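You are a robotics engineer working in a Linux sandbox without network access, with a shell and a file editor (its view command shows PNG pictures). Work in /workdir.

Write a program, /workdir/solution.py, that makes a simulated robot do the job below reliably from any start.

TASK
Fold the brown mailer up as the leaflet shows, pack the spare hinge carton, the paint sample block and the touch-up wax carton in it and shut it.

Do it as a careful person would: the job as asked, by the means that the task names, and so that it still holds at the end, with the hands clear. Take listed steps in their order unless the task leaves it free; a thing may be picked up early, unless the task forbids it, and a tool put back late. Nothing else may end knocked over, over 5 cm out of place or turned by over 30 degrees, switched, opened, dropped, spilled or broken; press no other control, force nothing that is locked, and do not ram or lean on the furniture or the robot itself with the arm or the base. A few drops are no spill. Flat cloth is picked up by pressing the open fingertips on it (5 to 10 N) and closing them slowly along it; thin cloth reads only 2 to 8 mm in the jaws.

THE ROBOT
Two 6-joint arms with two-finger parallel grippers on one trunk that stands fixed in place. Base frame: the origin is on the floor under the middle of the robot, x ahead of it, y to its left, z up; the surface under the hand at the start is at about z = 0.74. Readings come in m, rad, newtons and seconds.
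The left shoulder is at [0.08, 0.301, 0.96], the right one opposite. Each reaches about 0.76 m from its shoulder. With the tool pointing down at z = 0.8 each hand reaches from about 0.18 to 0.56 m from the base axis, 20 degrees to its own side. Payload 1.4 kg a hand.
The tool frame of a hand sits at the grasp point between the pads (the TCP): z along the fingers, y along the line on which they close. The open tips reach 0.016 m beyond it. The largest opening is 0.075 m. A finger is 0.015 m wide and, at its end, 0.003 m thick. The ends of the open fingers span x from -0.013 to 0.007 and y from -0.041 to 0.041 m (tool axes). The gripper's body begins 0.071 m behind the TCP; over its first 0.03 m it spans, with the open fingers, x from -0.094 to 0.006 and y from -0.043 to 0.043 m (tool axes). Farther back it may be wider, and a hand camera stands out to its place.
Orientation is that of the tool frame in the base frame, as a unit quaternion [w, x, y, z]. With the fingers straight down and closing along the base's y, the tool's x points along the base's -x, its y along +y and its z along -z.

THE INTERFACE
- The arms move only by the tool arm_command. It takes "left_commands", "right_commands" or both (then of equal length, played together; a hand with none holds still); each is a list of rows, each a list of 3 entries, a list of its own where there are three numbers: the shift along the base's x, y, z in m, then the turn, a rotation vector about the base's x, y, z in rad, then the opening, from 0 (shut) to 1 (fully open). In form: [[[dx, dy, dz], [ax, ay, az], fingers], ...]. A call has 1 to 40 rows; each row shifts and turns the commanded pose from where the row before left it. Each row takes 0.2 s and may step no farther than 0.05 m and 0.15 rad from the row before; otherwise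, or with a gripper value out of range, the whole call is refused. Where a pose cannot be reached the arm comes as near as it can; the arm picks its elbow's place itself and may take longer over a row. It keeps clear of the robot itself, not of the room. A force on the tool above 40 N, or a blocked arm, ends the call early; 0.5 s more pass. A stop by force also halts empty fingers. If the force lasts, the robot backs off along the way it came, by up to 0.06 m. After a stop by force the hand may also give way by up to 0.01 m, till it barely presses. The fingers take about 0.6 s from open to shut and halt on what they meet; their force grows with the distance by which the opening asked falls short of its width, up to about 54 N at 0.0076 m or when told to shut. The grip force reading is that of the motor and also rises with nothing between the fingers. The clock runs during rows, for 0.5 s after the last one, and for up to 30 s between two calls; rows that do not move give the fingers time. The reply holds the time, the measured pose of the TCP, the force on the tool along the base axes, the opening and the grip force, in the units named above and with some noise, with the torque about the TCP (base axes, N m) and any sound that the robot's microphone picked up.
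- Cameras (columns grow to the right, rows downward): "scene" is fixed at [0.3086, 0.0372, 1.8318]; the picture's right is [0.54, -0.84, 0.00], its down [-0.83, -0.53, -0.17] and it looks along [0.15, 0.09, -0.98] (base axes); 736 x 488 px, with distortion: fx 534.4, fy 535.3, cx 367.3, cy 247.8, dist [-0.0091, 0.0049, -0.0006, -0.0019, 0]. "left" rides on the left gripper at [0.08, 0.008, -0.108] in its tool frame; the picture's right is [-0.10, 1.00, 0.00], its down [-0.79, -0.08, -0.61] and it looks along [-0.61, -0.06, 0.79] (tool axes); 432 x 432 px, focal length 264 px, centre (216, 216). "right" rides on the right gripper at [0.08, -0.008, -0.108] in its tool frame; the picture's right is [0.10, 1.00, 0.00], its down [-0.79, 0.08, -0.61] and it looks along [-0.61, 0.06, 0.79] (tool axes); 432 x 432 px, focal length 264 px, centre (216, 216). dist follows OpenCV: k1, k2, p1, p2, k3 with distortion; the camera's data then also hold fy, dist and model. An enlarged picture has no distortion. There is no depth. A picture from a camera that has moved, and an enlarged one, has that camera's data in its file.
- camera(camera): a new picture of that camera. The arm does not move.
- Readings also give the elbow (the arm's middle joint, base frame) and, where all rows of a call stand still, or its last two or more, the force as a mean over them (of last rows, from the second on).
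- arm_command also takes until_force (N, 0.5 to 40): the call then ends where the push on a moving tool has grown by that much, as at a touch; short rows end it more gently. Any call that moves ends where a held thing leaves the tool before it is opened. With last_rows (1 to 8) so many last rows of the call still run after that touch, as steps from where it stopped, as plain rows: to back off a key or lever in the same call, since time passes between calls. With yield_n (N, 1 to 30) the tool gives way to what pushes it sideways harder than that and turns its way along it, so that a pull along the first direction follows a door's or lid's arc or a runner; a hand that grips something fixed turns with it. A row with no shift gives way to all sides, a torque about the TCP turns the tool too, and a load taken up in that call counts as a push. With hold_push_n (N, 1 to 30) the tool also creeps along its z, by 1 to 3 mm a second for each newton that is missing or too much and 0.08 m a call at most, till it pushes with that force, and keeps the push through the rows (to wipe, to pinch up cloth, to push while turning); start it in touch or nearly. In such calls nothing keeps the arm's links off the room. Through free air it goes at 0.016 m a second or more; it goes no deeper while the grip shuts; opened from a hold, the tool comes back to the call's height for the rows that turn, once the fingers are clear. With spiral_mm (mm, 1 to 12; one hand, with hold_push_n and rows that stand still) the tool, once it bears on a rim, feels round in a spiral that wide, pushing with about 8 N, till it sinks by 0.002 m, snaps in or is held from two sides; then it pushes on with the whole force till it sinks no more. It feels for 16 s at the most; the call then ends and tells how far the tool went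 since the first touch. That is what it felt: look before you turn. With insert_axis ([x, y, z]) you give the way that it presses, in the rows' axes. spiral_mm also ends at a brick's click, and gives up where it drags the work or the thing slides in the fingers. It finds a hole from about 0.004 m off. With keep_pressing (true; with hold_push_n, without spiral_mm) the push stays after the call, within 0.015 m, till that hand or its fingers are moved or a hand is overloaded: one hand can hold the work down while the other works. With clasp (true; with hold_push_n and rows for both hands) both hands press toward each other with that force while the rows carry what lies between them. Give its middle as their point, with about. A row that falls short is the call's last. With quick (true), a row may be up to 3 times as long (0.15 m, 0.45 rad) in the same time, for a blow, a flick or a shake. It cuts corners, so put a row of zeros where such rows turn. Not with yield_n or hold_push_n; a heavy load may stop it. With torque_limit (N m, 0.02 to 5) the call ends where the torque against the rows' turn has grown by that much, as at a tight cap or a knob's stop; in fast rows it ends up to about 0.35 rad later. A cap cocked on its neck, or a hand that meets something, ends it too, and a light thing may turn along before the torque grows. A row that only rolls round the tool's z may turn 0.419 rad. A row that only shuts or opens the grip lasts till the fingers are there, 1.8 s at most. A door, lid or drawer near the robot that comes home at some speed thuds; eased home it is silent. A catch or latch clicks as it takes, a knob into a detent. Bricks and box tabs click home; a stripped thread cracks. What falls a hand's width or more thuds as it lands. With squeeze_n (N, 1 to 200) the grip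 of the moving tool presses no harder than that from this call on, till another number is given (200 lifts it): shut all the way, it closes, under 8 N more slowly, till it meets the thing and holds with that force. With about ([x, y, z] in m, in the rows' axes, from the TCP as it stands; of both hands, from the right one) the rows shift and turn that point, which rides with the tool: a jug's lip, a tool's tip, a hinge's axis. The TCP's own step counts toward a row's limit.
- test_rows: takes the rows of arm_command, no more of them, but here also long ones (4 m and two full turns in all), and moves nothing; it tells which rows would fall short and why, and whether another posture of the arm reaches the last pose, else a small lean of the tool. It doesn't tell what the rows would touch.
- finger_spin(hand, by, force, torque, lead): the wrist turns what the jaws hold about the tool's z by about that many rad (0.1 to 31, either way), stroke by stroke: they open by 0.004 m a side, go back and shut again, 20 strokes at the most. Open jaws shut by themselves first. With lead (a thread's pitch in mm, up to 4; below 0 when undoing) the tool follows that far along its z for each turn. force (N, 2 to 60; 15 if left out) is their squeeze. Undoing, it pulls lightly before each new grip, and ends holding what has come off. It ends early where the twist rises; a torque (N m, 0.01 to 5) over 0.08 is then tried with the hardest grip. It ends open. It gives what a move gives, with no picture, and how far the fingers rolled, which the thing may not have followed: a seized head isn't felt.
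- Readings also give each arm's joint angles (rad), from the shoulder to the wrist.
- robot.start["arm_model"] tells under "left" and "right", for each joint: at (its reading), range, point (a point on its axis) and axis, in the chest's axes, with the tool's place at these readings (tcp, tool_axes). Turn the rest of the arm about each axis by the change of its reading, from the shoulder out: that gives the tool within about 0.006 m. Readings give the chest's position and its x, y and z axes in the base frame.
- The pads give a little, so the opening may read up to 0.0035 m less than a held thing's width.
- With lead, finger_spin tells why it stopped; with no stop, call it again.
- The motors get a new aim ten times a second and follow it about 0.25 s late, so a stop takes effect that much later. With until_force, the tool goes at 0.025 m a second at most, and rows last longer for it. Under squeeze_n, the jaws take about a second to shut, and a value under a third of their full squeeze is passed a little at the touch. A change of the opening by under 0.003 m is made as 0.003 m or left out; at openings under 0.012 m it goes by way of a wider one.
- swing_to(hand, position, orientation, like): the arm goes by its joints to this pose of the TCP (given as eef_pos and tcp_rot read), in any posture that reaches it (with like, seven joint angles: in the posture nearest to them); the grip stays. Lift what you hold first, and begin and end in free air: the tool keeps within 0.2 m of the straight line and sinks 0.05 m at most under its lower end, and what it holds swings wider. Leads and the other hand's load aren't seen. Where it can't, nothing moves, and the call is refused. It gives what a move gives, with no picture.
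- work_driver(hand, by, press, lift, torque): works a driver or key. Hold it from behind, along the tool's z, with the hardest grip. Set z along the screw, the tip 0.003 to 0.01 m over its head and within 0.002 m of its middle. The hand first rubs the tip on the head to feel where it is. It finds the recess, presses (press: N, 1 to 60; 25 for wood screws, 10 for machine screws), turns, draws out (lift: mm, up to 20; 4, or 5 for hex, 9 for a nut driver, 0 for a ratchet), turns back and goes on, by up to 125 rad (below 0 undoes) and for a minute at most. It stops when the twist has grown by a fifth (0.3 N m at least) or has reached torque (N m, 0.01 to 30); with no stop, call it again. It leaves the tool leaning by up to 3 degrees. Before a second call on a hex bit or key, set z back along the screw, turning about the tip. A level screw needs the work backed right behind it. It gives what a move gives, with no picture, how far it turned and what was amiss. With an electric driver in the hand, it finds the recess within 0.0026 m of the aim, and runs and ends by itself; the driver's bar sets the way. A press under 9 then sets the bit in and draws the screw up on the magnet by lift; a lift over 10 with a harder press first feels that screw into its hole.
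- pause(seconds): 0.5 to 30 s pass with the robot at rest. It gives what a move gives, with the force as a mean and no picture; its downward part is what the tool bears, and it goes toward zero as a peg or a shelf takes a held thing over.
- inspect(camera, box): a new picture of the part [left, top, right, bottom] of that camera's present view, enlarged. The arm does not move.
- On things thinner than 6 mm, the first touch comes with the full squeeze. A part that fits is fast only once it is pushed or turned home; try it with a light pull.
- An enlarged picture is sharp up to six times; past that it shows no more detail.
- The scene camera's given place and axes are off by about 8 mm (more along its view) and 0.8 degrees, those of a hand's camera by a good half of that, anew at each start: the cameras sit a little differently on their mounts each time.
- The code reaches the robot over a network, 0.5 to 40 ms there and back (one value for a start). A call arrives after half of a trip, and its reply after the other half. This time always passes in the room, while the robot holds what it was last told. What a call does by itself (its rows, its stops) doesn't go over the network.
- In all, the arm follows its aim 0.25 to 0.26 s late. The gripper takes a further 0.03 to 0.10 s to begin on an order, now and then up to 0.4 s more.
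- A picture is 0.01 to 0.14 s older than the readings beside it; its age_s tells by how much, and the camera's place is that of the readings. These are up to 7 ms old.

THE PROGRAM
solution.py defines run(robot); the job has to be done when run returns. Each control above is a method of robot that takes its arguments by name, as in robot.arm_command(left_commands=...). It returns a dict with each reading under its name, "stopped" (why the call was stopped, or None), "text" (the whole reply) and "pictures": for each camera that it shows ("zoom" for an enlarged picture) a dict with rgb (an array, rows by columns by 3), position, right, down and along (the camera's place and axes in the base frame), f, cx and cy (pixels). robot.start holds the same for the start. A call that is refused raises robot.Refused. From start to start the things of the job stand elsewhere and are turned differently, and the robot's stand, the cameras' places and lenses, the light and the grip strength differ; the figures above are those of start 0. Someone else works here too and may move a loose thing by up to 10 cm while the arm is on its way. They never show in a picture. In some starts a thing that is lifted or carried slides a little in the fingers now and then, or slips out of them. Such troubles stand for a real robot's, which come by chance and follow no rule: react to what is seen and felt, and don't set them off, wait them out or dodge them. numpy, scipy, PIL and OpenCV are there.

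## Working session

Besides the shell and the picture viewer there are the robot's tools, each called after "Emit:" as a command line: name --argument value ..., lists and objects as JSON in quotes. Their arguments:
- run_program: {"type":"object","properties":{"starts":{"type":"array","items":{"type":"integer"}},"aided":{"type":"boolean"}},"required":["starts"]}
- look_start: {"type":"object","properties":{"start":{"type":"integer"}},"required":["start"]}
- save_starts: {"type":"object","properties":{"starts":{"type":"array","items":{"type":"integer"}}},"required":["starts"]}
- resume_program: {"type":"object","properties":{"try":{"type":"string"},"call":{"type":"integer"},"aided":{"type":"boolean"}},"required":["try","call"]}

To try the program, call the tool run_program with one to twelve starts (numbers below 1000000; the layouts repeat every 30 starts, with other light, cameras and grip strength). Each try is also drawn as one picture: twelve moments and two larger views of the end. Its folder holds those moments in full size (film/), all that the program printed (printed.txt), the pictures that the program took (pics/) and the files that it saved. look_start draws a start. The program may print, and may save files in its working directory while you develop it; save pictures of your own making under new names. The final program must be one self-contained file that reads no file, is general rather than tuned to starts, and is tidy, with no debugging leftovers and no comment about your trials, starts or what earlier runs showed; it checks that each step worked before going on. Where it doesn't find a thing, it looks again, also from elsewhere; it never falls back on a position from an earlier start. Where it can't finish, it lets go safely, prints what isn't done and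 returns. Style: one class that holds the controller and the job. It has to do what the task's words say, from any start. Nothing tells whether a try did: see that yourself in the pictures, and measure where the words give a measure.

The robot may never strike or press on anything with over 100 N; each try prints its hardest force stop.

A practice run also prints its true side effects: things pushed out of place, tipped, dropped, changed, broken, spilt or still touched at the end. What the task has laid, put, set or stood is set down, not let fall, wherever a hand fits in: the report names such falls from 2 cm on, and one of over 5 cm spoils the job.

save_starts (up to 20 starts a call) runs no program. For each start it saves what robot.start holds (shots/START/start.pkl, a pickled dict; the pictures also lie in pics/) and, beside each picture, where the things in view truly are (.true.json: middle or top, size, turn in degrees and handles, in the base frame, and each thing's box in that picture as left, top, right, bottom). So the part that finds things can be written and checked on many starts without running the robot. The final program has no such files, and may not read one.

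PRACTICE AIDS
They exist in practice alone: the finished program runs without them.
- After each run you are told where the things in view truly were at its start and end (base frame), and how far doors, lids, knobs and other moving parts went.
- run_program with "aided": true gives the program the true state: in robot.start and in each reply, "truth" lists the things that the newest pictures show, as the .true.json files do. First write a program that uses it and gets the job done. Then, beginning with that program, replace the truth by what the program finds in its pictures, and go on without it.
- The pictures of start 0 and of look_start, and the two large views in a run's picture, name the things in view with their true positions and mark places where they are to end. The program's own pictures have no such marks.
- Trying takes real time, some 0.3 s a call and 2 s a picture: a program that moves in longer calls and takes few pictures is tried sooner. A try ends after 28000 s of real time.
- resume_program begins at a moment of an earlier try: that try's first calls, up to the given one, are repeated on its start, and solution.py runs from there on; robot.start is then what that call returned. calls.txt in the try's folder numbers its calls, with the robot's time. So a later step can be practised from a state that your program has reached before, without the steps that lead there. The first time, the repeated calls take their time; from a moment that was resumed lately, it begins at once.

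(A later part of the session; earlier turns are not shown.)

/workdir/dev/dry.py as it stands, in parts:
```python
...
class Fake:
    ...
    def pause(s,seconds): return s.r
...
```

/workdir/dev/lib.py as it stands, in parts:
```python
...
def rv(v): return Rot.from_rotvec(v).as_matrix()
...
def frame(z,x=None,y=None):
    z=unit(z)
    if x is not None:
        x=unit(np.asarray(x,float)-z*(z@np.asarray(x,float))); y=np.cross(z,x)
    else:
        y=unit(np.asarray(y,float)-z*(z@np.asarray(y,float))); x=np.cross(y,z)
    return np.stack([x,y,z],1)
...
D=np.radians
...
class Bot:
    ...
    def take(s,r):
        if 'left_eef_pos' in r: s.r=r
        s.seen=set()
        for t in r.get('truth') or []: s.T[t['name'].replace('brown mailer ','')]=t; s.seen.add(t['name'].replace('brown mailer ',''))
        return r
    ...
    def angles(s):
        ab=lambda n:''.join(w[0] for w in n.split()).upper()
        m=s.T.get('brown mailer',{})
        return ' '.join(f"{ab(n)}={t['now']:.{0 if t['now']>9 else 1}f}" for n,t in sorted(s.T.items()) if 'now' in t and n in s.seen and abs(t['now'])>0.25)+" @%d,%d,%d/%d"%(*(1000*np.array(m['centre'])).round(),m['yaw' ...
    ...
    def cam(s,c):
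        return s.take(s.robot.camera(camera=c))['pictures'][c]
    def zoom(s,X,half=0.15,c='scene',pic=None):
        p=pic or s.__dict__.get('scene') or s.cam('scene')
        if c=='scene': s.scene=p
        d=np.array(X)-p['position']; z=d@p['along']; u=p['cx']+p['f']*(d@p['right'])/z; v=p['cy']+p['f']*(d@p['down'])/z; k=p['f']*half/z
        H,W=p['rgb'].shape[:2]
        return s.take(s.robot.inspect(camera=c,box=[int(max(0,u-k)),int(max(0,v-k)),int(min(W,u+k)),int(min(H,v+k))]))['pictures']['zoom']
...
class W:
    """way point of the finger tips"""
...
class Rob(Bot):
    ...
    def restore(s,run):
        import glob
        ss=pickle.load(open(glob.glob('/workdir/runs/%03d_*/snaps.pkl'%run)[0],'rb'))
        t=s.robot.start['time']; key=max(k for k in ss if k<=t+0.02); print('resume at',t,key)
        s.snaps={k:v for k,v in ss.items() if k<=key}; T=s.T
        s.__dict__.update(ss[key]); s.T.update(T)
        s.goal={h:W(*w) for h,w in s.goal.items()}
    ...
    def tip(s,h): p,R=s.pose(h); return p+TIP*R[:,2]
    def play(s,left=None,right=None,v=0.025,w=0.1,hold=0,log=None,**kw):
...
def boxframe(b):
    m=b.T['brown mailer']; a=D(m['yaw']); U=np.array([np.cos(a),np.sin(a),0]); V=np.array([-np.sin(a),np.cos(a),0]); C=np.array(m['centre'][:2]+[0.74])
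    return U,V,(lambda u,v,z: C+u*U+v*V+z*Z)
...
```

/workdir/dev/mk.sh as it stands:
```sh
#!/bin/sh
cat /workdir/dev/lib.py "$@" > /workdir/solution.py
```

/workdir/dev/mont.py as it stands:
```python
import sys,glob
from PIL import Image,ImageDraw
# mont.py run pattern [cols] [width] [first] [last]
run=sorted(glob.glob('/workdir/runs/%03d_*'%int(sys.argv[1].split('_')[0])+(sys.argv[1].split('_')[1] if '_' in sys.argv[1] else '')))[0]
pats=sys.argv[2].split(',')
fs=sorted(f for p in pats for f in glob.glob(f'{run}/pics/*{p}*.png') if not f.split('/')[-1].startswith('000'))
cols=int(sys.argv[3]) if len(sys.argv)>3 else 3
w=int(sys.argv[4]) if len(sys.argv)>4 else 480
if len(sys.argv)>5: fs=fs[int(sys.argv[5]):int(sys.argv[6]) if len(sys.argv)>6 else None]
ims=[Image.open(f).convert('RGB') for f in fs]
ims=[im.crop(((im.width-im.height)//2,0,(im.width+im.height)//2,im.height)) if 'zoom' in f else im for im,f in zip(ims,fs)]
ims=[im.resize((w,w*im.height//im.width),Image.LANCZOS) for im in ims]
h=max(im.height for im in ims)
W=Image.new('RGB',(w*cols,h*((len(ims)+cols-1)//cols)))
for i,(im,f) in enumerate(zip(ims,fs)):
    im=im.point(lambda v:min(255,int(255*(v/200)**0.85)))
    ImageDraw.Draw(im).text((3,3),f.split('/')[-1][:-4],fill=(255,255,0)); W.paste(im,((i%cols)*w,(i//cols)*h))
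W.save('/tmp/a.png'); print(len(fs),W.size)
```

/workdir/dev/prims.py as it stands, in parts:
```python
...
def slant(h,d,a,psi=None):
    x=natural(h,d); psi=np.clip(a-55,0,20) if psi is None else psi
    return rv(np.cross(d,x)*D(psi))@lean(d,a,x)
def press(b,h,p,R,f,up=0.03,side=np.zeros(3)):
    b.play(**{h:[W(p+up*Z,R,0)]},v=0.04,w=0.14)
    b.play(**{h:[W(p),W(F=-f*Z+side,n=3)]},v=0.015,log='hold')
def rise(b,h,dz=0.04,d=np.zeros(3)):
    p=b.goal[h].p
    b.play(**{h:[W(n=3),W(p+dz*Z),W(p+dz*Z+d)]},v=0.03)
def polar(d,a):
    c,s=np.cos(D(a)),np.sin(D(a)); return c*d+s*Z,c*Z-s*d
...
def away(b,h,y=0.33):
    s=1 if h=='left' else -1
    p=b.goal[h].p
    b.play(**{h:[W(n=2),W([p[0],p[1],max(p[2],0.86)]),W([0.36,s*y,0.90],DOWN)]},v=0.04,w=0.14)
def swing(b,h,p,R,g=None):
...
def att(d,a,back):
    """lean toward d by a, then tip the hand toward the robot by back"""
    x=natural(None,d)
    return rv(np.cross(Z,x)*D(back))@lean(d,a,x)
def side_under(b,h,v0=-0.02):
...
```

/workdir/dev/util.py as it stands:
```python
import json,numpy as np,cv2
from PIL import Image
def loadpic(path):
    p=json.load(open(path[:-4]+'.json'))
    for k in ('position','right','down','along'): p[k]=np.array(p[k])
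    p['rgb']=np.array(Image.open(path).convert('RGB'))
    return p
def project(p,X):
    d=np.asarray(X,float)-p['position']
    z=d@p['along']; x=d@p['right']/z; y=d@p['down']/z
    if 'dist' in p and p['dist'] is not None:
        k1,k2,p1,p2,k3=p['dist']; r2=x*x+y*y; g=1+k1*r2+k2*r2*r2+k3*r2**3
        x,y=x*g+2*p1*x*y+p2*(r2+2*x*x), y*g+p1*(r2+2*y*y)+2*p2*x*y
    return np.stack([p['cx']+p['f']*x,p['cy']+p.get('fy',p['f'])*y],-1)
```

Emit:
resume_program --try "047_start16" --call 94 --aided true

```text
start 16: the program ran to its end; ended at 293 s after 20 calls; force stops 0; side effects: spares is still touched; picture: runs/048_start16/film.png
truly, at the start (base frame, m): brown mailer middle [0.429, -0.071, 0.741], turned 0.0 degrees; spare hinge carton middle [0.408, 0.501, 0.75], turned -63.0 degrees; brown mailer inside top [0.429, -0.067, 0.743], turned 0.0 degrees; paint sample block middle [0.252, 0.528, 0.748], turned -93.0 degrees; touch-up wax carton middle [0.399, -0.301, 0.749], turned 15.0 degrees; brown mailer left wall top middle [0.257, -0.071, 0.741], turned to 0.0 degrees (shut 90.0, open 0.0); brown mailer left outer wall middle [0.293, -0.071, 0.741], turned to 0.0 degrees (shut 90.0, open 0.0); brown mailer left inner wall middle [0.222, -0.071, 0.741], turned to 0.0 degrees (shut 90.0, open 0.0); brown mailer left back ear middle [0.301, 0.021, 0.741], turned to 0.0 degrees (shut 90.0, open 0.0); brown mailer left front ear middle [0.302, -0.164, 0.741], turned to -0.0 degrees (shut 90.0, open 0.0); brown mailer back wall middle [0.429, 0.023, 0.741], turned to -0.0 degrees (shut 90.0, open 0.0); brown mailer left lid wing middle [0.312, 0.116, 0.741], turned to 0.0 degrees (shut 90.0, open 0.0); brown mailer front wall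 middle [0.429, -0.165, 0.741], turned to 0.0 degrees (shut 90.0, open 0.0); brown mailer lid middle [0.429, 0.115, 0.741], turned to -0.0 degrees (shut 90.0, open 0.0); brown mailer right outer wall middle [0.565, -0.071, 0.741], turned to 0.0 degrees (shut 90.0, open 0.0); brown mailer right back ear middle [0.556, 0.022, 0.741], turned to 0.0 degrees (shut 90.0, open 0.0)
truly, at the end (base frame, m): brown mailer middle [0.431, 0.01, 0.741], turned -85.0 degrees; spare hinge carton middle [0.408, 0.501, 0.75], turned -63.0 degrees; brown mailer inside top [0.435, 0.011, 0.743], turned -85.0 degrees; paint sample block middle [0.252, 0.528, 0.748], turned -93.0 degrees; touch-up wax carton middle [0.322, -0.439, 0.749], turned 9.0 degrees; brown mailer right inner wall middle [0.441, -0.114, 0.823], turned to 62.1 degrees (shut 90.0, open 0.0); brown mailer front wall middle [0.366, 0.005, 0.774], turned to 83.6 degrees (shut 90.0, open 0.0); brown mailer left outer wall middle [0.42, 0.146, 0.742], turned to 0.3 degrees (shut 90.0, open 0.0); brown mailer left front ear middle [0.355, 0.132, 0.772], turned to -0.9 degrees (shut 90.0, open 0.0); brown mailer right wall top middle [0.443, -0.134, 0.796], turned to 17.7 degrees (shut 90.0, open 0.0); brown mailer right front ear middle [0.401, -0.087, 0.776], turned to 102.2 degrees (shut 90.0, open 0.0); brown mailer back wall middle [0.498, 0.016, 0.774], turned to 79.9 degrees (shut 90.0, open 0.0); brown mailer right outer wall middle [0.441, -0.113, 0.767], turned to 51.9 degrees (shut 90.0, open 0.0); brown mailer right lid wing middle [0.513, -0.099, 0.866], turned to 1.1 degrees (shut 90.0, open 0.0); brown mailer left back ear middle [0.488, 0.143, 0.772], turned to -1.1 degrees (shut 90.0, open 0.0); brown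 mailer right back ear middle [0.48, -0.089, 0.777], turned to 83.6 degrees (shut 90.0, open 0.0)
truly, parts that move: brown mailer left wall top turns from 90 (shut) to 0 (open) degrees: 0 at the start, 0 to 0 on the way, -0 at the end; brown mailer left outer wall turns from 90 (shut) to 0 (open) degrees: 0 at the start, 0 to 0.8 on the way, 0.3 at the end; brown mailer left inner wall turns from 90 (shut) to 0 (open) degrees: 0 at the start, 0 to 0 on the way, -0 at the end; brown mailer left back ear turns from 90 (shut) to 0 (open) degrees: 0 at the start, -1.1 to 0 on the way, -1.1 at the end; brown mailer left front ear turns from 90 (shut) to 0 (open) degrees: -0 at the start, -1 to -0 on the way, -0.9 at the end; brown mailer back wall turns from 90 (shut) to 0 (open) degrees: -0 at the start, -0 to 88.2 on the way, 79.9 at the end; brown mailer left lid wing turns from 90 (shut) to 0 (open) degrees: 0 at the start, 0 to 0 on the way, -0 at the end; brown mailer front wall turns from 90 (shut) to 0 (open) degrees: 0 at the start, 0 to 90.5 on the way, 83.6 at the end
resume at 258.7 258.7
wallup[264.8] r: e[ 1  3 -5] F[ 8  0 -2] BW=88 FW=76 LBE=-1.1 LFE=-1.0 LOW=0.7 RBE=86 RFE=95 RIW=59 RLW=1.7 ROW=50 RWT=22 @426,8,741/-88
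walloff[269.3] r: e[-3  3 -2] F[ 4 -1  0] BW=81 FW=76 LBE=-1.1 LFE=-1.0 LOW=0.7 L=11 RIW=59 RLW=1.1 ROW=50 RWT=22 @426,8,741/-88
wallup[274.1] r: e[-11  -1   4] F[-8 -2  4] BW=81 FW=90 LBE=-1.1 LFE=-1.0 LOW=0.3 RBE=84 RFE=95 RIW=84 ROW=51 RWT=32 @430,10,741/-86
walloff[277.2] r: e[5 6 2] F[ 1  0 -1] BW=81 FW=84 LBE=-1.1 LFE=-1.0 LOW=0.3 L=11 RFE=95 RIW=59 RWT=22 @430,10,741/-86
over[282.6] r: e[-4  6 -4] F[-2 -3  0] BW=80 FW=84 LBE=-1.1 LFE=-0.9 LOW=0.3 RBE=87 RFE=95 RIW=70 RLW=1.1 ROW=78 RWT=27 @430,10,741/-86
NOTE {'the right forearm leant on something, up to 9 N': ''}
down[285.3] r: e[ 8  6 19] F[-5 -4  7] BW=78 FW=84 LBE=-1.1 LFE=-0.9 LOW=0.3 RBE=90 RFE=95 RIW=84 RLW=1.1 ROW=78 RWT=28 @431,10,741/-85
NOTE {'the right forearm leant on something, up to 13 N': ''}
down2[287.1] r: e[12 13 29] F[-4 -1 11] BW=79 FW=84 LBE=-1.1 LFE=-0.9 LOW=0.3 RBE=99 RFE=95 RIW=90 RLW=1.1 ROW=84 RWT=21 @431,10,741/-85
NOTE {'the right forearm leant on something, up to 14 N': ''}
pinch[289.8] r: e[12 21 44] F[-3 -2 21] w27.4 BW=82 FW=84 LBE=-1.1 LFE=-0.9 LOW=0.3 RBE=112 RFE=115 RIW=110 RLW=1.1 ROW=92 RWT=1.6 @431,10,741/-85
[] []
NOTE {'the right forearm leant on something, up to 10 N': ''}
free[292.6] r: e[2 3 0] F[ 0  0 -1] BW=80 FW=84 LBE=-1.1 LFE=-0.9 LOW=0.3 RBE=84 RFE=102 RIW=62 RLW=1.1 ROW=52 RWT=18 @431,10,741/-85
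BW=80 FW=84 LBE=-1.1 LFE=-0.9 LOW=0.3 RBE=84 RFE=102 RIW=62 RLW=1.1 ROW=52 RWT=18 @431,10,741/-85
```

```bash
cd /workdir && ls runs/048_start16/film && python3 dev/mont.py 48 right,zoom 3 400 1
```

```text
00_212s.png
01_224s.png
02_224s.png
03_236s.png
04_250s.png
05_250s.png
06_265s.png
07_265s.png
08_279s.png
09_293s.png
10_293s.png
11_293s.png
5 (1200, 800)
```

View /tmp/a.png

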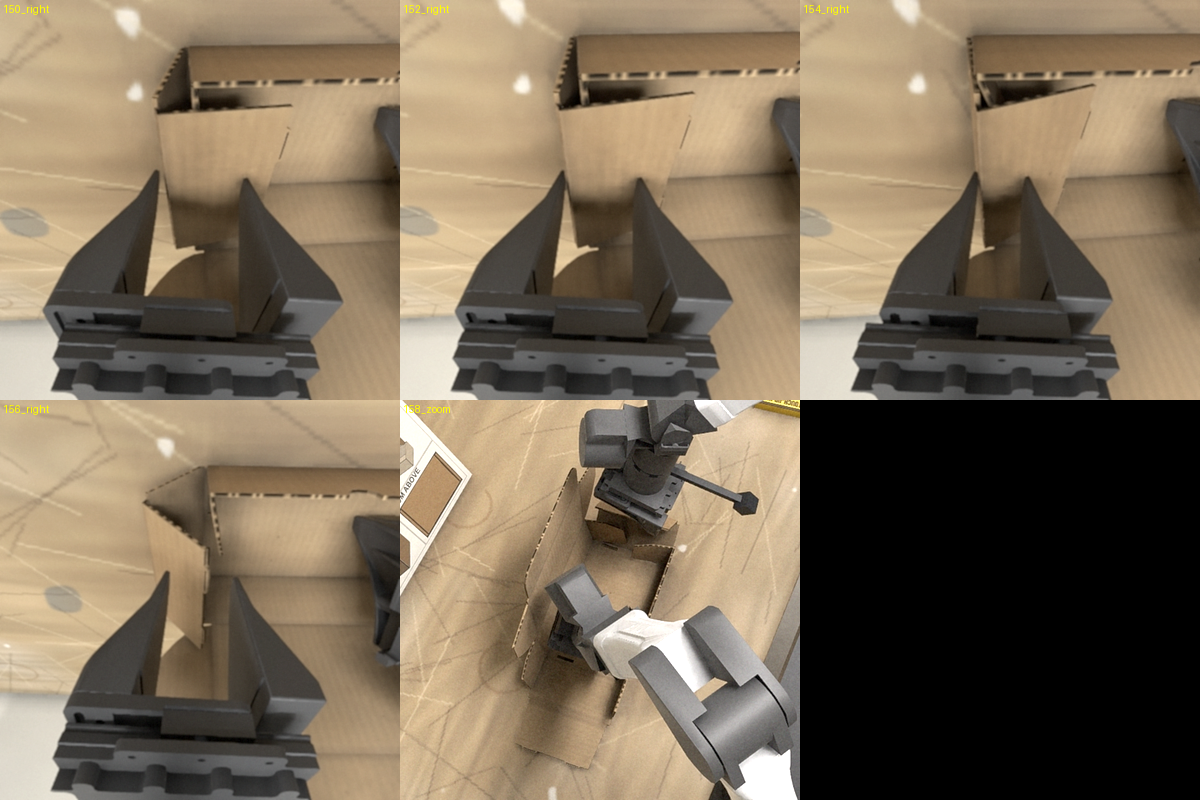

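View /workdir/runs/048_start16/film.png

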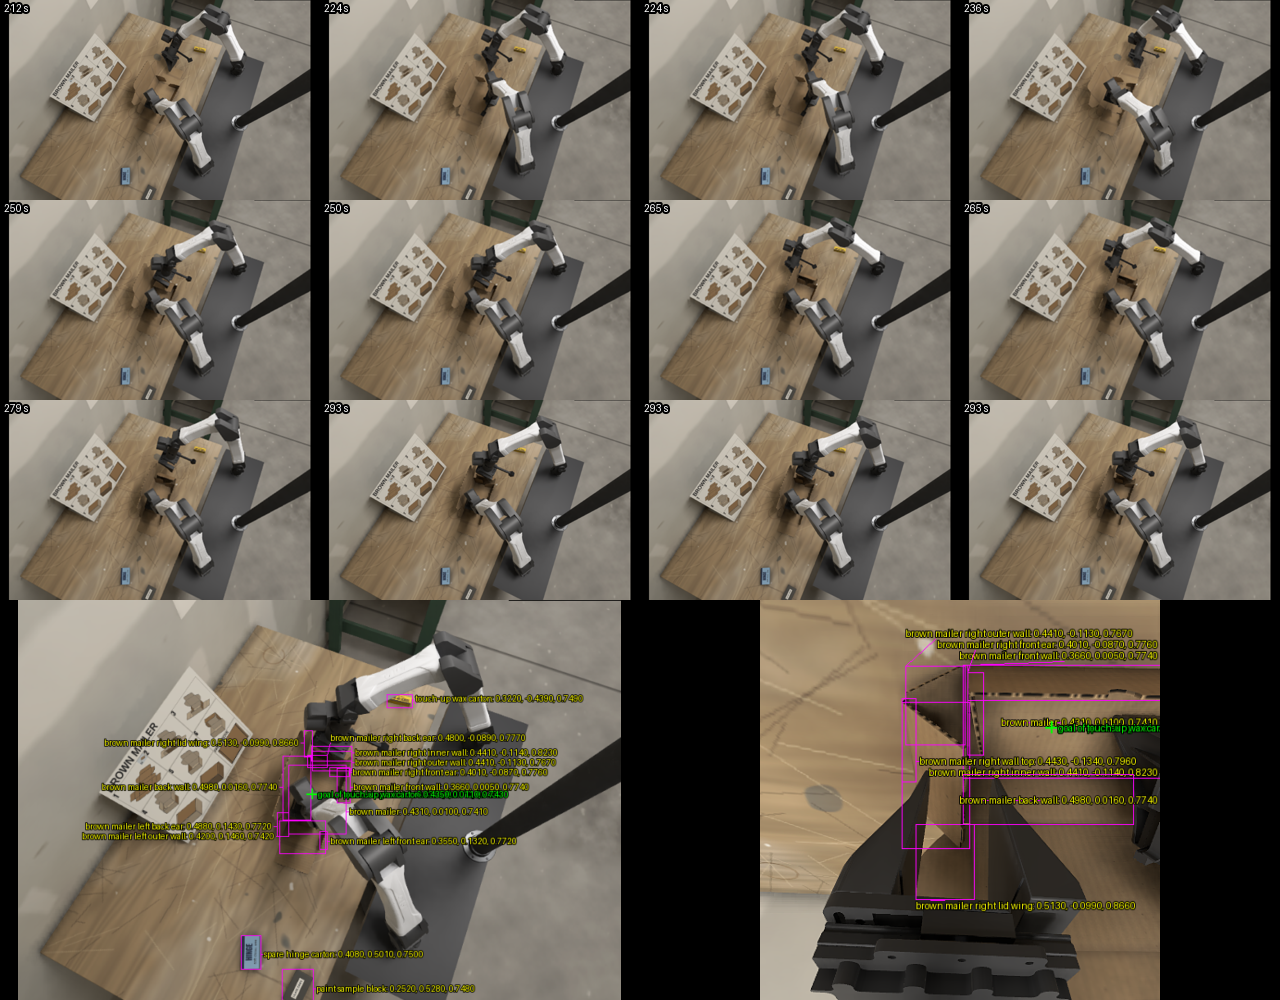

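```bash
cd /workdir
grep -n "277.2" runs/048_start16/calls.txt; cat >> dev/prims.py <<'E'
def roll2(b,h,v0=-0.005,back=28):
    U,V,P=boxframe(b); s=-1 if h=='left' else 1; d=s*U
    def G(uo,z,w,la,F=(0,0,0)):
        "outer finger pad at uo,z"
        R=att(d,la,back); y=R[:,1]*np.sign(R[:,1]@d)
        return W(P(s*uo,v0,z)-y*w/2,R,w/0.075,F=F)
    b.play(**{h:[G(0.2,0.12,0.075,45),G(0.18,0.04,0.075,45)]},v=0.03,w=0.14)
    b.play(**{h:[G(0.13,0.047,0.075,45,-2*d),G(0.105,0.052,0.07,45,-4*d)]},v=0.008,hold=1,log='wall')
    b.cam(h)
    b.play(**{h:[G(0.105,0.055,0.05,35,-4*d),G(0.105,0.055,0.042,15,-3*d-4*Z),G(0.105,0.05,0.04,5,-3*d-5*Z)]},v=0.005,w=0.06,hold=2,log='down')
    b.cam(h)
    b.play(**{h:[G(0.105,0.035,0.037,0,-2*d-6*Z)]},v=0.003,hold=2,log='down2')
    b.cam(h)
    r=b.play(**{h:[G(0.105,0.025,0.025,0,-5*Z),G(0.105,0.02,0.018,0,-3*Z),G(0.0985,0.02,0,0,-3*Z)]},v=0.003,hold=5,log='pinch',squeeze_n=30)
    print([l for l in r['text'].splitlines() if 'sound' in l or 'click' in l], [k for k in r if 'sound' in k])
    b.cam(h)
    b.play(**{h:[W(g=0.5,n=4),W(P(s*0.0985,v0-0.04,0.12))]},v=0.015,log='free')
E
cat > dev/h2.py <<'E'
def main(robot):
    b=Rob(robot); b.restore(48); U,V,P=boxframe(b); L,R='left','right'
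    roll2(b,R)
    b.cam(R)
    b.zoom(P(0,0.0,0),0.3); print(b.angles())
E
sh dev/mk.sh dev/prims.py dev/h2.py && python3 dev/dry.py 16 277.2
```

```text
102:102 277.2 s arm_command
8 lines; | last: ['pinch[290.5]', '[] []', 'free[293.4] ', ' @430,10,741']
```

Emit:
resume_program --try "048_start16" --call 102 --aided true

```text
start 16: the program ran to its end; ended at 294 s after 13 calls; force stops 0; side effects: spares is still touched; picture: runs/049_start16/film.png
truly, at the start (base frame, m): brown mailer middle [0.429, -0.071, 0.741], turned 0.0 degrees; spare hinge carton middle [0.408, 0.501, 0.75], turned -63.0 degrees; brown mailer inside top [0.429, -0.067, 0.743], turned 0.0 degrees; paint sample block middle [0.252, 0.528, 0.748], turned -93.0 degrees; touch-up wax carton middle [0.399, -0.301, 0.749], turned 15.0 degrees; brown mailer left wall top middle [0.257, -0.071, 0.741], turned to 0.0 degrees (shut 90.0, open 0.0); brown mailer left outer wall middle [0.293, -0.071, 0.741], turned to 0.0 degrees (shut 90.0, open 0.0); brown mailer left inner wall middle [0.222, -0.071, 0.741], turned to 0.0 degrees (shut 90.0, open 0.0); brown mailer left back ear middle [0.301, 0.021, 0.741], turned to 0.0 degrees (shut 90.0, open 0.0); brown mailer left front ear middle [0.302, -0.164, 0.741], turned to -0.0 degrees (shut 90.0, open 0.0); brown mailer back wall middle [0.429, 0.023, 0.741], turned to -0.0 degrees (shut 90.0, open 0.0); brown mailer left lid wing middle [0.312, 0.116, 0.741], turned to 0.0 degrees (shut 90.0, open 0.0); brown mailer front wall middle [0.429, -0.165, 0.741], turned to 0.0 degrees (shut 90.0, open 0.0); brown mailer lid middle [0.429, 0.115, 0.741], turned to -0.0 degrees (shut 90.0, open 0.0); brown mailer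 right outer wall middle [0.565, -0.071, 0.741], turned to 0.0 degrees (shut 90.0, open 0.0); brown mailer right back ear middle [0.556, 0.022, 0.741], turned to 0.0 degrees (shut 90.0, open 0.0)
truly, at the end (base frame, m): brown mailer middle [0.43, 0.01, 0.741], turned -86.0 degrees; spare hinge carton middle [0.408, 0.501, 0.75], turned -63.0 degrees; brown mailer inside top [0.434, 0.01, 0.743], turned -86.0 degrees; paint sample block middle [0.252, 0.528, 0.748], turned -93.0 degrees; brown mailer front wall middle [0.365, 0.005, 0.774], turned to 83.7 degrees (shut 90.0, open 0.0); brown mailer right inner wall middle [0.438, -0.107, 0.816], turned to 69.5 degrees (shut 90.0, open 0.0); brown mailer right front ear middle [0.4, -0.093, 0.776], turned to 89.9 degrees (shut 90.0, open 0.0); brown mailer left outer wall middle [0.42, 0.145, 0.742], turned to 0.3 degrees (shut 90.0, open 0.0); brown mailer left front ear middle [0.356, 0.132, 0.772], turned to -0.9 degrees (shut 90.0, open 0.0); brown mailer right wall top middle [0.44, -0.134, 0.796], turned to 26.5 degrees (shut 90.0, open 0.0); brown mailer back wall middle [0.496, 0.014, 0.774], turned to 81.3 degrees (shut 90.0, open 0.0); brown mailer right outer wall middle [0.439, -0.113, 0.767], turned to 52.1 degrees (shut 90.0, open 0.0); brown mailer left back ear middle [0.487, 0.142, 0.772], turned to -1.1 degrees (shut 90.0, open 0.0); brown mailer right lid wing middle [0.507, -0.101, 0.866], turned to 1.1 degrees (shut 90.0, open 0.0); brown mailer left wall top middle [0.418, 0.181, 0.742], turned to -0.0 degrees (shut 90.0, open 0.0); brown mailer right back ear middle [0.476, -0.09, 0.776], turned to 83.6 degrees (shut 90.0, open 0.0)
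truly, parts that move: brown mailer left wall top turns from 90 (shut) to 0 (open) degrees: 0 at the start, 0 to 0 on the way, -0 at the end; brown mailer left outer wall turns from 90 (shut) to 0 (open) degrees: 0 at the start, 0 to 0.7 on the way, 0.3 at the end; brown mailer left inner wall turns from 90 (shut) to 0 (open) degrees: 0 at the start, 0 to 0 on the way, 0 at the end; brown mailer left back ear turns from 90 (shut) to 0 (open) degrees: 0 at the start, -1.1 to 0 on the way, -1.1 at the end; brown mailer left front ear turns from 90 (shut) to 0 (open) degrees: -0 at the start, -1 to -0 on the way, -0.9 at the end; brown mailer back wall turns from 90 (shut) to 0 (open) degrees: -0 at the start, -0 to 88.2 on the way, 81.3 at the end; brown mailer left lid wing turns from 90 (shut) to 0 (open) degrees: 0 at the start, 0 to 0 on the way, -0 at the end; brown mailer front wall turns from 90 (shut) to 0 (open) degrees: 0 at the start, 0 to 90.5 on the way, 83.7 at the end
resume at 277.2 277.2
wall[282.1] r: e[-6  9  3] F[-1 -3 -1] BW=80 FW=84 LBE=-1.1 LFE=-0.9 LOW=0.3 RBE=91 RFE=95 RIW=59 RLW=1.1 ROW=91 RWT=22 @430,10,741/-86
down[285.4] r: e[-9 11 -6] F[-2 -4  3] BW=80 FW=84 LBE=-1.1 LFE=-0.9 LOW=0.3 RBE=92 RFE=97 RIW=100 RLW=1.1 ROW=91 RWT=38 @430,10,741/-86
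down2[287.6] r: e[-13  11  -9] F[-3 -2  3] BW=80 FW=84 LBE=-1.1 LFE=-0.9 LOW=0.3 RBE=89 RFE=91 RIW=113 RLW=1.1 ROW=90 RWT=40 @430,10,741/-86
pinch[290.8] r: e[-11   7   1] F[0 3 5] w9.4 BW=81 FW=84 LBE=-1.1 LFE=-0.9 LOW=0.3 RBE=90 RFE=90 RIW=123 RLW=1.1 ROW=90 RWT=56 @430,10,741/-86
[] []
free[293.7] r: e[ 2  3 -1] F[ 0  0 -2] BW=81 FW=84 LBE=-1.1 LFE=-0.9 LOW=0.3 RBE=84 RFE=90 RIW=70 RLW=1.1 ROW=52 RWT=26 @430,10,741/-86
BW=81 FW=84 LBE=-1.1 LFE=-0.9 LOW=0.3 RBE=84 RFE=90 RIW=70 RLW=1.1 ROW=52 RWT=26 @430,10,741/-86
```

```bash
cd /workdir && grep -n "290.8" runs/049_start16/calls.txt; cat > dev/h3.py <<'E'
def main(robot):
    b=Rob(robot); b.restore(49); U,V,P=boxframe(b); L,R='left','right'
    p=b.goal[R].p
    for f,sq in((15,12),(25,12),(32,20)):
        r=b.play(right=[W(F=-f*Z,n=4)],hold=3,squeeze_n=sq,log='press%d'%f)
        print(r['text'][:120].replace('\n',' | '),[k for k in r if 'sound' in k or 'hear' in k])
    b.cam(R)
    b.play(right=[W(n=3),W(g=0.5,n=4),W(P(0.0985,-0.045,0.12))],v=0.015,log='free')
    b.cam(R)
E
sh dev/mk.sh dev/prims.py dev/h3.py && python3 dev/dry.py 16 290.8
```

```text
110:110 290.8 s arm_command
111:111 290.8 s camera
8 lines; | last: ['time: 0.0 | ', 'press32[296.', 'time: 0.0 | ', 'free[300.6] ']
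```

Emit:
resume_program --try "049_start16" --call 110 --aided true

```text
start 16: the program ran to its end; ended at 301 s after 6 calls; force stops 0; side effects: spares is still touched; picture: runs/050_start16/film.png
truly, at the start (base frame, m): brown mailer middle [0.429, -0.071, 0.741], turned 0.0 degrees; spare hinge carton middle [0.408, 0.501, 0.75], turned -63.0 degrees; brown mailer inside top [0.429, -0.067, 0.743], turned 0.0 degrees; paint sample block middle [0.252, 0.528, 0.748], turned -93.0 degrees; touch-up wax carton middle [0.399, -0.301, 0.749], turned 15.0 degrees; brown mailer left wall top middle [0.257, -0.071, 0.741], turned to 0.0 degrees (shut 90.0, open 0.0); brown mailer left outer wall middle [0.293, -0.071, 0.741], turned to 0.0 degrees (shut 90.0, open 0.0); brown mailer left inner wall middle [0.222, -0.071, 0.741], turned to 0.0 degrees (shut 90.0, open 0.0); brown mailer left back ear middle [0.301, 0.021, 0.741], turned to 0.0 degrees (shut 90.0, open 0.0); brown mailer left front ear middle [0.302, -0.164, 0.741], turned to -0.0 degrees (shut 90.0, open 0.0); brown mailer back wall middle [0.429, 0.023, 0.741], turned to -0.0 degrees (shut 90.0, open 0.0); brown mailer left lid wing middle [0.312, 0.116, 0.741], turned to 0.0 degrees (shut 90.0, open 0.0); brown mailer front wall middle [0.429, -0.165, 0.741], turned to 0.0 degrees (shut 90.0, open 0.0); brown mailer lid middle [0.429, 0.115, 0.741], turned to -0.0 degrees (shut 90.0, open 0.0); brown mailer right outer wall middle [0.565, -0.071, 0.741], turned to 0.0 degrees (shut 90.0, open 0.0); brown mailer right back ear middle [0.556, 0.022, 0.741], turned to 0.0 degrees (shut 90.0, open 0.0)
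truly, at the end (base frame, m): brown mailer middle [0.43, 0.01, 0.741], turned -86.0 degrees; spare hinge carton middle [0.408, 0.501, 0.75], turned -63.0 degrees; brown mailer inside top [0.434, 0.01, 0.743], turned -86.0 degrees; paint sample block middle [0.252, 0.528, 0.748], turned -93.0 degrees; brown mailer front wall middle [0.365, 0.005, 0.774], turned to 83.7 degrees (shut 90.0, open 0.0); brown mailer right inner wall middle [0.438, -0.104, 0.812], turned to 70.9 degrees (shut 90.0, open 0.0); brown mailer left outer wall middle [0.42, 0.145, 0.742], turned to 0.3 degrees (shut 90.0, open 0.0); brown mailer left front ear middle [0.356, 0.132, 0.772], turned to -0.9 degrees (shut 90.0, open 0.0); brown mailer right front ear middle [0.4, -0.093, 0.776], turned to 89.7 degrees (shut 90.0, open 0.0); brown mailer right wall top middle [0.44, -0.133, 0.796], turned to 33.5 degrees (shut 90.0, open 0.0); brown mailer back wall middle [0.496, 0.014, 0.774], turned to 81.5 degrees (shut 90.0, open 0.0); brown mailer right outer wall middle [0.439, -0.113, 0.767], turned to 52.2 degrees (shut 90.0, open 0.0); brown mailer left back ear middle [0.487, 0.141, 0.772], turned to -1.1 degrees (shut 90.0, open 0.0); brown mailer right lid wing middle [0.507, -0.101, 0.866], turned to 1.1 degrees (shut 90.0, open 0.0); brown mailer left wall top middle [0.418, 0.181, 0.742], turned to -0.0 degrees (shut 90.0, open 0.0); brown mailer right back ear middle [0.476, -0.09, 0.776], turned to 83.6 degrees (shut 90.0, open 0.0)
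truly, parts that move: brown mailer left wall top turns from 90 (shut) to 0 (open) degrees: 0 at the start, 0 to 0 on the way, -0 at the end; brown mailer left outer wall turns from 90 (shut) to 0 (open) degrees: 0 at the start, 0 to 0.3 on the way, 0.3 at the end; brown mailer left inner wall turns from 90 (shut) to 0 (open) degrees: 0 at the start, 0 to 0 on the way, 0 at the end; brown mailer left back ear turns from 90 (shut) to 0 (open) degrees: 0 at the start, -1.1 to 0 on the way, -1.1 at the end; brown mailer left front ear turns from 90 (shut) to 0 (open) degrees: -0 at the start, -1 to -0 on the way, -0.9 at the end; brown mailer back wall turns from 90 (shut) to 0 (open) degrees: -0 at the start, -0 to 82.2 on the way, 81.5 at the end; brown mailer left lid wing turns from 90 (shut) to 0 (open) degrees: 0 at the start, 0 to 0 on the way, -0 at the end; brown mailer front wall turns from 90 (shut) to 0 (open) degrees: 0 at the start, 0 to 83.8 on the way, 83.7 at the end
resume at 290.8 290.8
press15[292.7] r: e[-14   8  -2] F[ 1  4 15] w9.0 BW=82 FW=84 LBE=-1.1 LFE=-0.9 LOW=0.3 RBE=90 RFE=90 RIW=121 RLW=1.1 ROW=90 RWT=59 @430,10,741/-86
time: 292.7 | left_eef_pos: [0.4045, 0.0566, 0.7528] | left_tcp_rot: [0.172, -0.048, 0.976, -0.127] | left_wrist_force: [-1.1, []
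press25[294.6] r: e[-19   7  -6] F[ 1  4 20] w9.0 BW=82 FW=84 LBE=-1.1 LFE=-0.9 LOW=0.3 RBE=90 RFE=90 RIW=120 RLW=1.1 ROW=90 RWT=60 @430,10,741/-86
time: 294.6 | left_eef_pos: [0.4046, 0.0566, 0.7528] | left_tcp_rot: [0.172, -0.048, 0.976, -0.127] | left_wrist_force: [0.0,  []
press32[296.6] r: e[-22   7 -11] F[ 2  5 25] w9.2 BW=82 FW=84 LBE=-1.1 LFE=-0.9 LOW=0.3 RBE=90 RFE=90 RIW=119 RLW=1.1 ROW=90 RWT=60 @430,10,741/-86
time: 296.6 | left_eef_pos: [0.4046, 0.0565, 0.7528] | left_tcp_rot: [0.172, -0.048, 0.976, -0.127] | left_wrist_force: [-0.4, []
free[300.9] r: e[1 1 2] F[-1 -2 -2] BW=82 FW=84 LBE=-1.1 LFE=-0.9 LOW=0.3 RBE=84 RFE=90 RIW=71 RLW=1.1 ROW=52 RWT=34 @430,10,741/-86
```

```bash
cd /workdir
python3 - <<'E'
import sys; sys.path.insert(0,'dev')
from util import *
import glob
for f in ['011','012','013']:
    p=loadpic(f'runs/004_start0/pics/{f}_zoom.png'); print(f,p['f'],p['position'],p['along'], p['position']+p['along']*(0.743-p['position'][2])/p['along'][2],p['cx'],p['cy'])
print(json.load(open('shots/0/pics/000_scene.true.json'))['things'][0])
E
python3 dev/mont.py 4 zoom 3 500 8; ls /tmp/*.png
```

```text
011 3460.4 [0.3086 0.0372 1.8318] [ 0.1455  0.0923 -0.985 ] [0.46943289 0.13922664 0.743     ] -103.9 956.9
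012 3460.4 [0.3086 0.0372 1.8318] [ 0.1455  0.0923 -0.985 ] [0.46943289 0.13922664 0.743     ] -493.8 827.7
013 999.4 [0.3086 0.0372 1.8318] [ 0.1455  0.0923 -0.985 ] [0.46943289 0.13922664 0.743     ] 362.4 201.3
{'name': 'brown mailer', 'centre': [0.43, 0.126, 0.741], 'size': [0.206, 0.123, 0.003], 'yaw': -92.0, 'tilt': 0, 'foot_top_z': [0.74, 0.743], 'box': [303, 231, 419, 317]}
3 (1500, 500)
/tmp/a.png
/tmp/b.png
/tmp/m0.png
/tmp/m12.png
/tmp/m24.png
```

View /tmp/a.png

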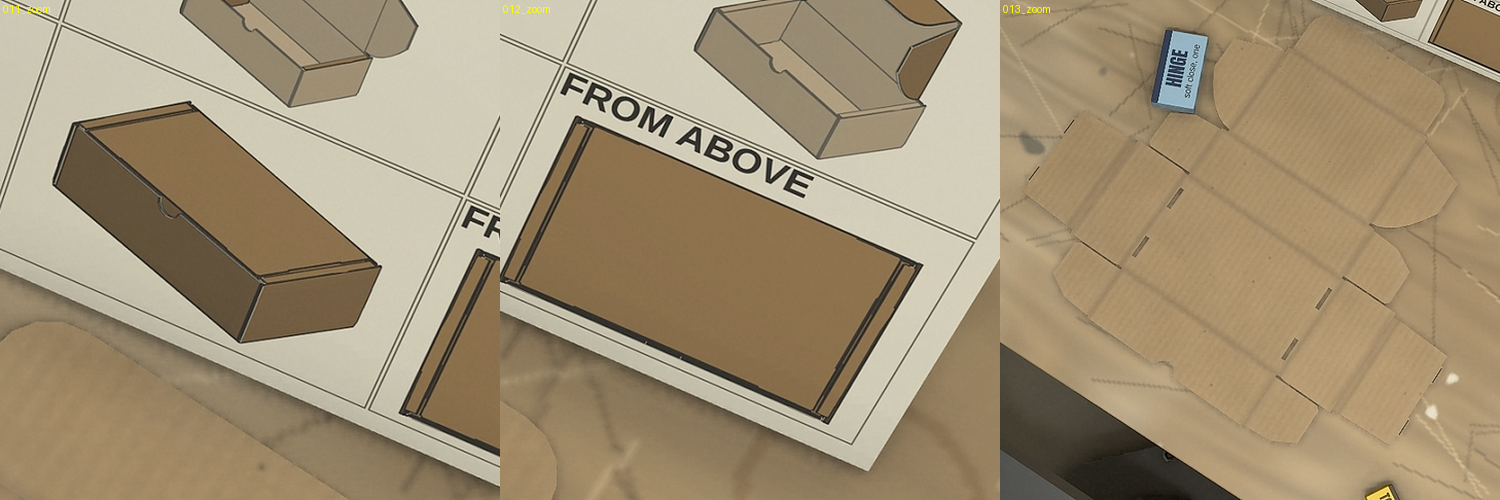

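```bash
cd /workdir && python3 - <<'E'
import sys; sys.path.insert(0,'dev')
from util import *
p=loadpic('runs/004_start0/pics/013_zoom.png')
g=cv2.cvtColor(p['rgb'],cv2.COLOR_RGB2GRAY).astype(np.float32)
# slots (montage coords -> full)
s=486/500; x0=(736-486)/2
pts=np.array([[176,198],[140,246],[324,298],[290,349]])*s+[x0,0]
out=[]
for x,y in pts:
    x,y=int(x),int(y); w=g[y-13:y+14,x-13:x+14]; d=np.clip(np.median(w)-12-w,0,None); yy,xx=np.mgrid[-13:14,-13:14]
    out.append((x+(d*xx).sum()/d.sum(),y+(d*yy).sum()/d.sum()))
out=np.array(out)
def back(q,z=0.743):
    d=p['along']+((q[0]-p['cx'])*p['right']+(q[1]-p['cy'])*p['down'])/p['f']; return p['position']+d*(z-p['position'][2])/d[2]
Wd=np.array([back(q)[:2] for q in out]); M=np.array([[-.0968,.0324],[-.0968,-.0324],[.0968,.0324],[.0968,-.0324]])
A,_=cv2.estimateAffinePartial2D(M,Wd,method=cv2.LMEDS); print(A,np.hypot(*A[:,0]))
k=3; u,v=np.meshgrid(np.arange(-20*k,250*k)/k/1000,np.arange(310*k,-135*k,-1)/k/1000)
X=np.stack([u,v,np.ones_like(u)],-1)@A.T; q=project(p,np.dstack([X,np.full(u.shape,0.743)])).astype(np.float32)
im=cv2.remap(p['rgb'],q[...,0],q[...,1],cv2.INTER_CUBIC); im=np.clip((im.astype(float)-70)*2,0,255).astype(np.uint8)
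for uu in range(-20,250,10):
    for vv in range(-130,310,10):
        cv2.circle(im,((uu+20)*k,(310-vv)*k),2 if uu%50==0 and vv%50==0 else 0,(0,0,255),-1)
        if uu%50==0 and vv%50==0: cv2.putText(im,f'{uu},{vv}',((uu+20)*k+3,(310-vv)*k-3),0,0.35,(0,0,255))
Image.fromarray(im).save('/tmp/a.png')
E
```

```text
[[-0.04168205  0.99079049  0.4033983 ]
 [-0.99079049 -0.04168205  0.11317368]] 0.9916668772141202
```

View /tmp/a.png

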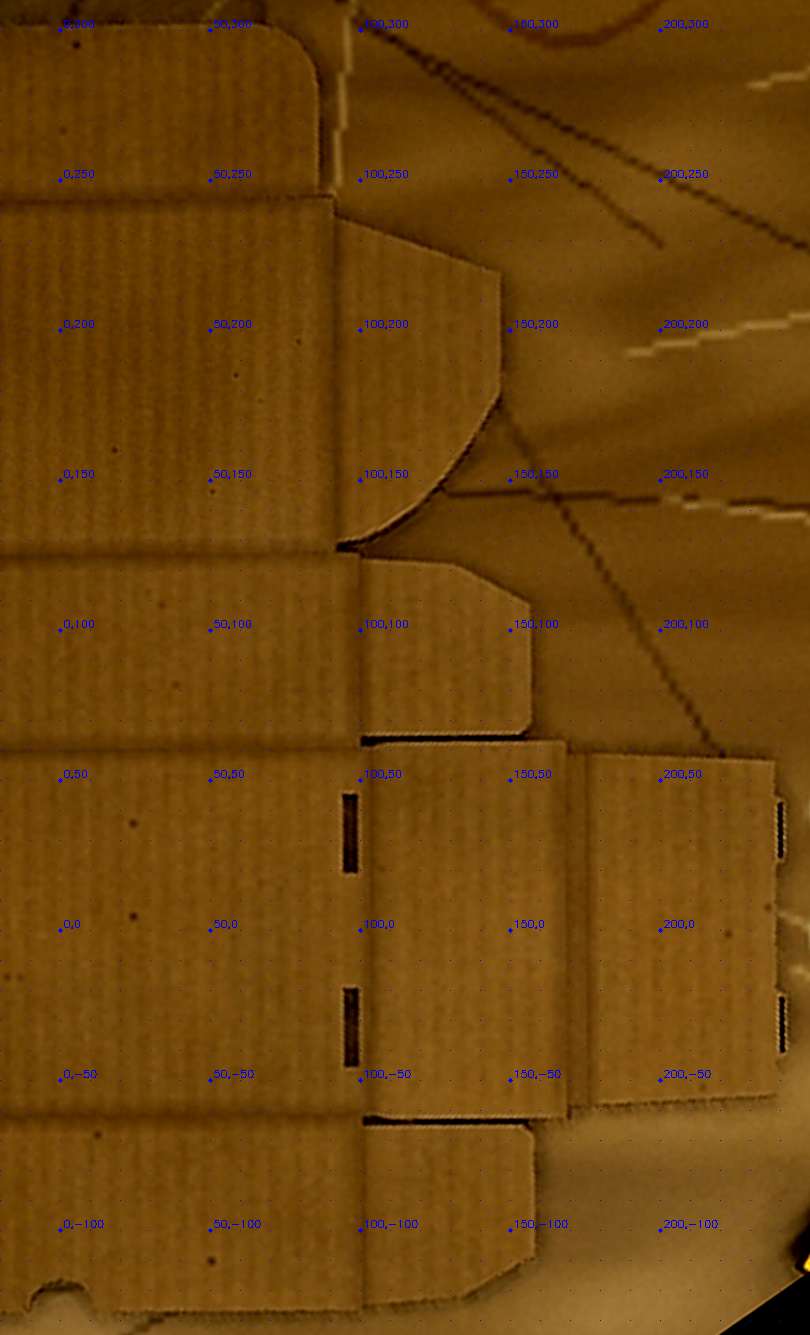

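```bash
cd /workdir
cat >> dev/prims.py <<'E'
def trim(b,h,dirs,k=0.8):
    e=b.tip(h)-b.goal[h].p
    for t in dirs: b.off[h]=b.off[h]-k*(e@t)*t
def ear(b,h,sv,z=0.022,rad=0.04,la=40,top=142):
    """sv: -1 front, +1 back"""
    U,V,P=boxframe(b); s=-1 if h=='left' else 1; d=s*U; n=-sv*V
    H=P(s*0.100,sv*0.067,z)
    def Q(a,off,T):
        c,k=np.cos(D(a)),np.sin(D(a)); r=c*d+k*n; t=c*n-k*d
        return W(H+rad*r-off*t,slant(h,d,la,10+a*10/140 if sv<0 else a*25/140),0,F=T*t-0.4*T*Z)
    w=Q(0,0.032,0)
    b.play(**{h:[W(w.p+0.06*d+0.07*Z,w.R,0),W(w.p+0.05*d),w]},v=0.03,w=0.14)
    b.play(**{h:[Q(a,0.006,0.1/rad*min(1,a/20)) for a in range(0,91,15)]},v=0.008,hold=1,log='ear90')
    trim(b,h,[U,V])
    b.play(**{h:[Q(a,0.005,0.1/rad) for a in (105,120)]},v=0.008,hold=1,log='ear120')
    trim(b,h,[U,V])
    b.play(**{h:[Q(a,0.005,0.1/rad) for a in (130,top)]},v=0.008,hold=1,log='ear140')
    trim(b,h,[U,V])
    b.play(**{h:[Q(top,0.005,0.1/rad)]},v=0.008,hold=1,log='ear140')
    b.take(b.robot.pause(seconds=10))
    w=Q(80,0.012,0); b.off[h]=np.zeros(3)
    b.play(**{h:[Q(120,0.005,1),Q(100,0.005,0.5),w,W(w.p+0.05*d+0.02*Z)]},v=0.012,hold=1,log='earoff')
    p=b.goal[h].p; b.play(**{h:W(p+0.07*Z)})
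def hold_in(b,h,u=-0.05,v=-0.005,f=15):
    U,V,P=boxframe(b); s=1 if h=='left' else -1
    swing(b,h,P(s*u,v,0.11),att(-s*U,22,20),0)
    press(b,h,P(s*u,v,0.003),b.goal[h].R,f,up=0.03)
def prebend(b,h,v0=-0.015):
    U,V,P=boxframe(b); s=-1 if h=='left' else 1; d=s*U
    H=P(s*0.1032,v0,0.0015)
    def Q(a,T,off=0.004):
        r,t=polar(d,a); return W(H+0.112*r-off*t,att(d,55,a/9),0,F=T*t)
    b.play(**{h:[Q(a,2*min(1,a/18)) for a in range(6,91,12)]},v=0.012,hold=2,log='wall90')
    b.play(**{h:[Q(70,1),Q(50,0),Q(40,0,0.012)]},v=0.012,hold=2,log='back')
def hold_ears(b,h,f=14):
    U,V,P=boxframe(b); s=-1 if h=='left' else 1; d=s*U
    R=frame(-Z,x=d); R=rv(np.cross(Z,d)*D(8))@rv(np.cross(Z,-V)*D(0))@R
    swing(b,h,P(s*0.10,0,0.11),R,1)
    b.cam(h)
    b.play(**{h:[W(P(s*0.10,0,0.066)),W(P(s*0.10,0,0.064),F=-6*Z,n=3)]},v=0.008,hold=1,log='onears')
    b.cam(h)
    b.play(**{h:[W(P(s*0.10,0,0.06),g=g,F=-8*Z,n=1) for g in np.linspace(0.95,0.65,7)]+[W(F=-f*Z,n=3)]},v=0.008,hold=1,log='closed')
    b.cam(h)
def roll3(b,h,v0=-0.005,back=28):
    U,V,P=boxframe(b); s=-1 if h=='left' else 1; d=s*U
    H=P(s*0.1032,v0,0.0015)
    def Q(H,a,rad,la,bk,T,g=0,N=0):
        r,t=polar(d,a); R=att(d,la,bk)
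        return W(H+rad*r-0.004*t+0.0375*g*d,R,g,F=T*t-N*r)
    b.play(**{h:[Q(H,a,0.11,55,a/6,2*(a-48)/42,N=1.5*(a-48)/42) for a in range(48,91,7)]},v=0.012,hold=2,log='wall90')
    T=P(s*0.1015,v0,0.067)
    b.play(**{h:[Q(T,a,0.042,55-(a-90)*55/70,15+(a-90)*(back-15)/70,2+(a-90)/25) for a in range(100,161,10)]},v=0.008,hold=2,log='over')
    b.play(**{h:[Q(T,160,0.042,0,back,5,g) for g in np.linspace(0.1,0.9,9)]},v=0.008,hold=2,log='open')
    b.cam(h)
    R=att(d,0,back)
    G=lambda ui,z,w,F: W(P(s*(ui+w/2),v0,z),R,w/0.075,F=F)
    b.play(**{h:[G(0.063,0.055,0.0675,-5*Z),G(0.066,0.05,0.045,-5*Z),G(0.07,0.035,0.037,-5*Z)]},v=0.005,hold=2,log='down')
    b.cam(h)
    r=b.play(**{h:[G(0.08,0.025,0.026,-4*Z),G(0.088,0.02,0.018,-3*Z),G(0.0995,0.02,0,-3*Z)]},v=0.004,hold=5,log='pinch',squeeze_n=30)
    print([l for l in r['text'].splitlines() if 'sound' in l or 'click' in l], [k for k in r if 'sound' in k])
    b.cam(h)
    b.play(**{h:[W(g=0.5,n=4),W(P(s*0.0985,v0-0.04,0.12))]},v=0.015,log='free')
E
cat > dev/h4.py <<'E'
def main(robot):
    b=Rob(robot); b.restore(46); U,V,P=boxframe(b); L,R='left','right'
    rise(b,L,0.11); away(b,L); rise(b,R,0.07)
    hold_in(b,R); ear(b,L,-1); ear(b,L,1)
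    rise(b,R,0.11); away(b,R)
    side_under(b,R); prebend(b,R)
    rise(b,L,0.11); hold_ears(b,L)
    roll3(b,R)
    b.cam(R)
    b.zoom(P(0,0.0,0),0.3); print(b.angles())
E
sh dev/mk.sh dev/prims.py dev/h4.py && python3 dev/dry.py 16 212.4
```

```text
29 lines; | last: ['pinch[312.4]', '[] []', 'free[315.3] ', ' @424,-2,741']
```

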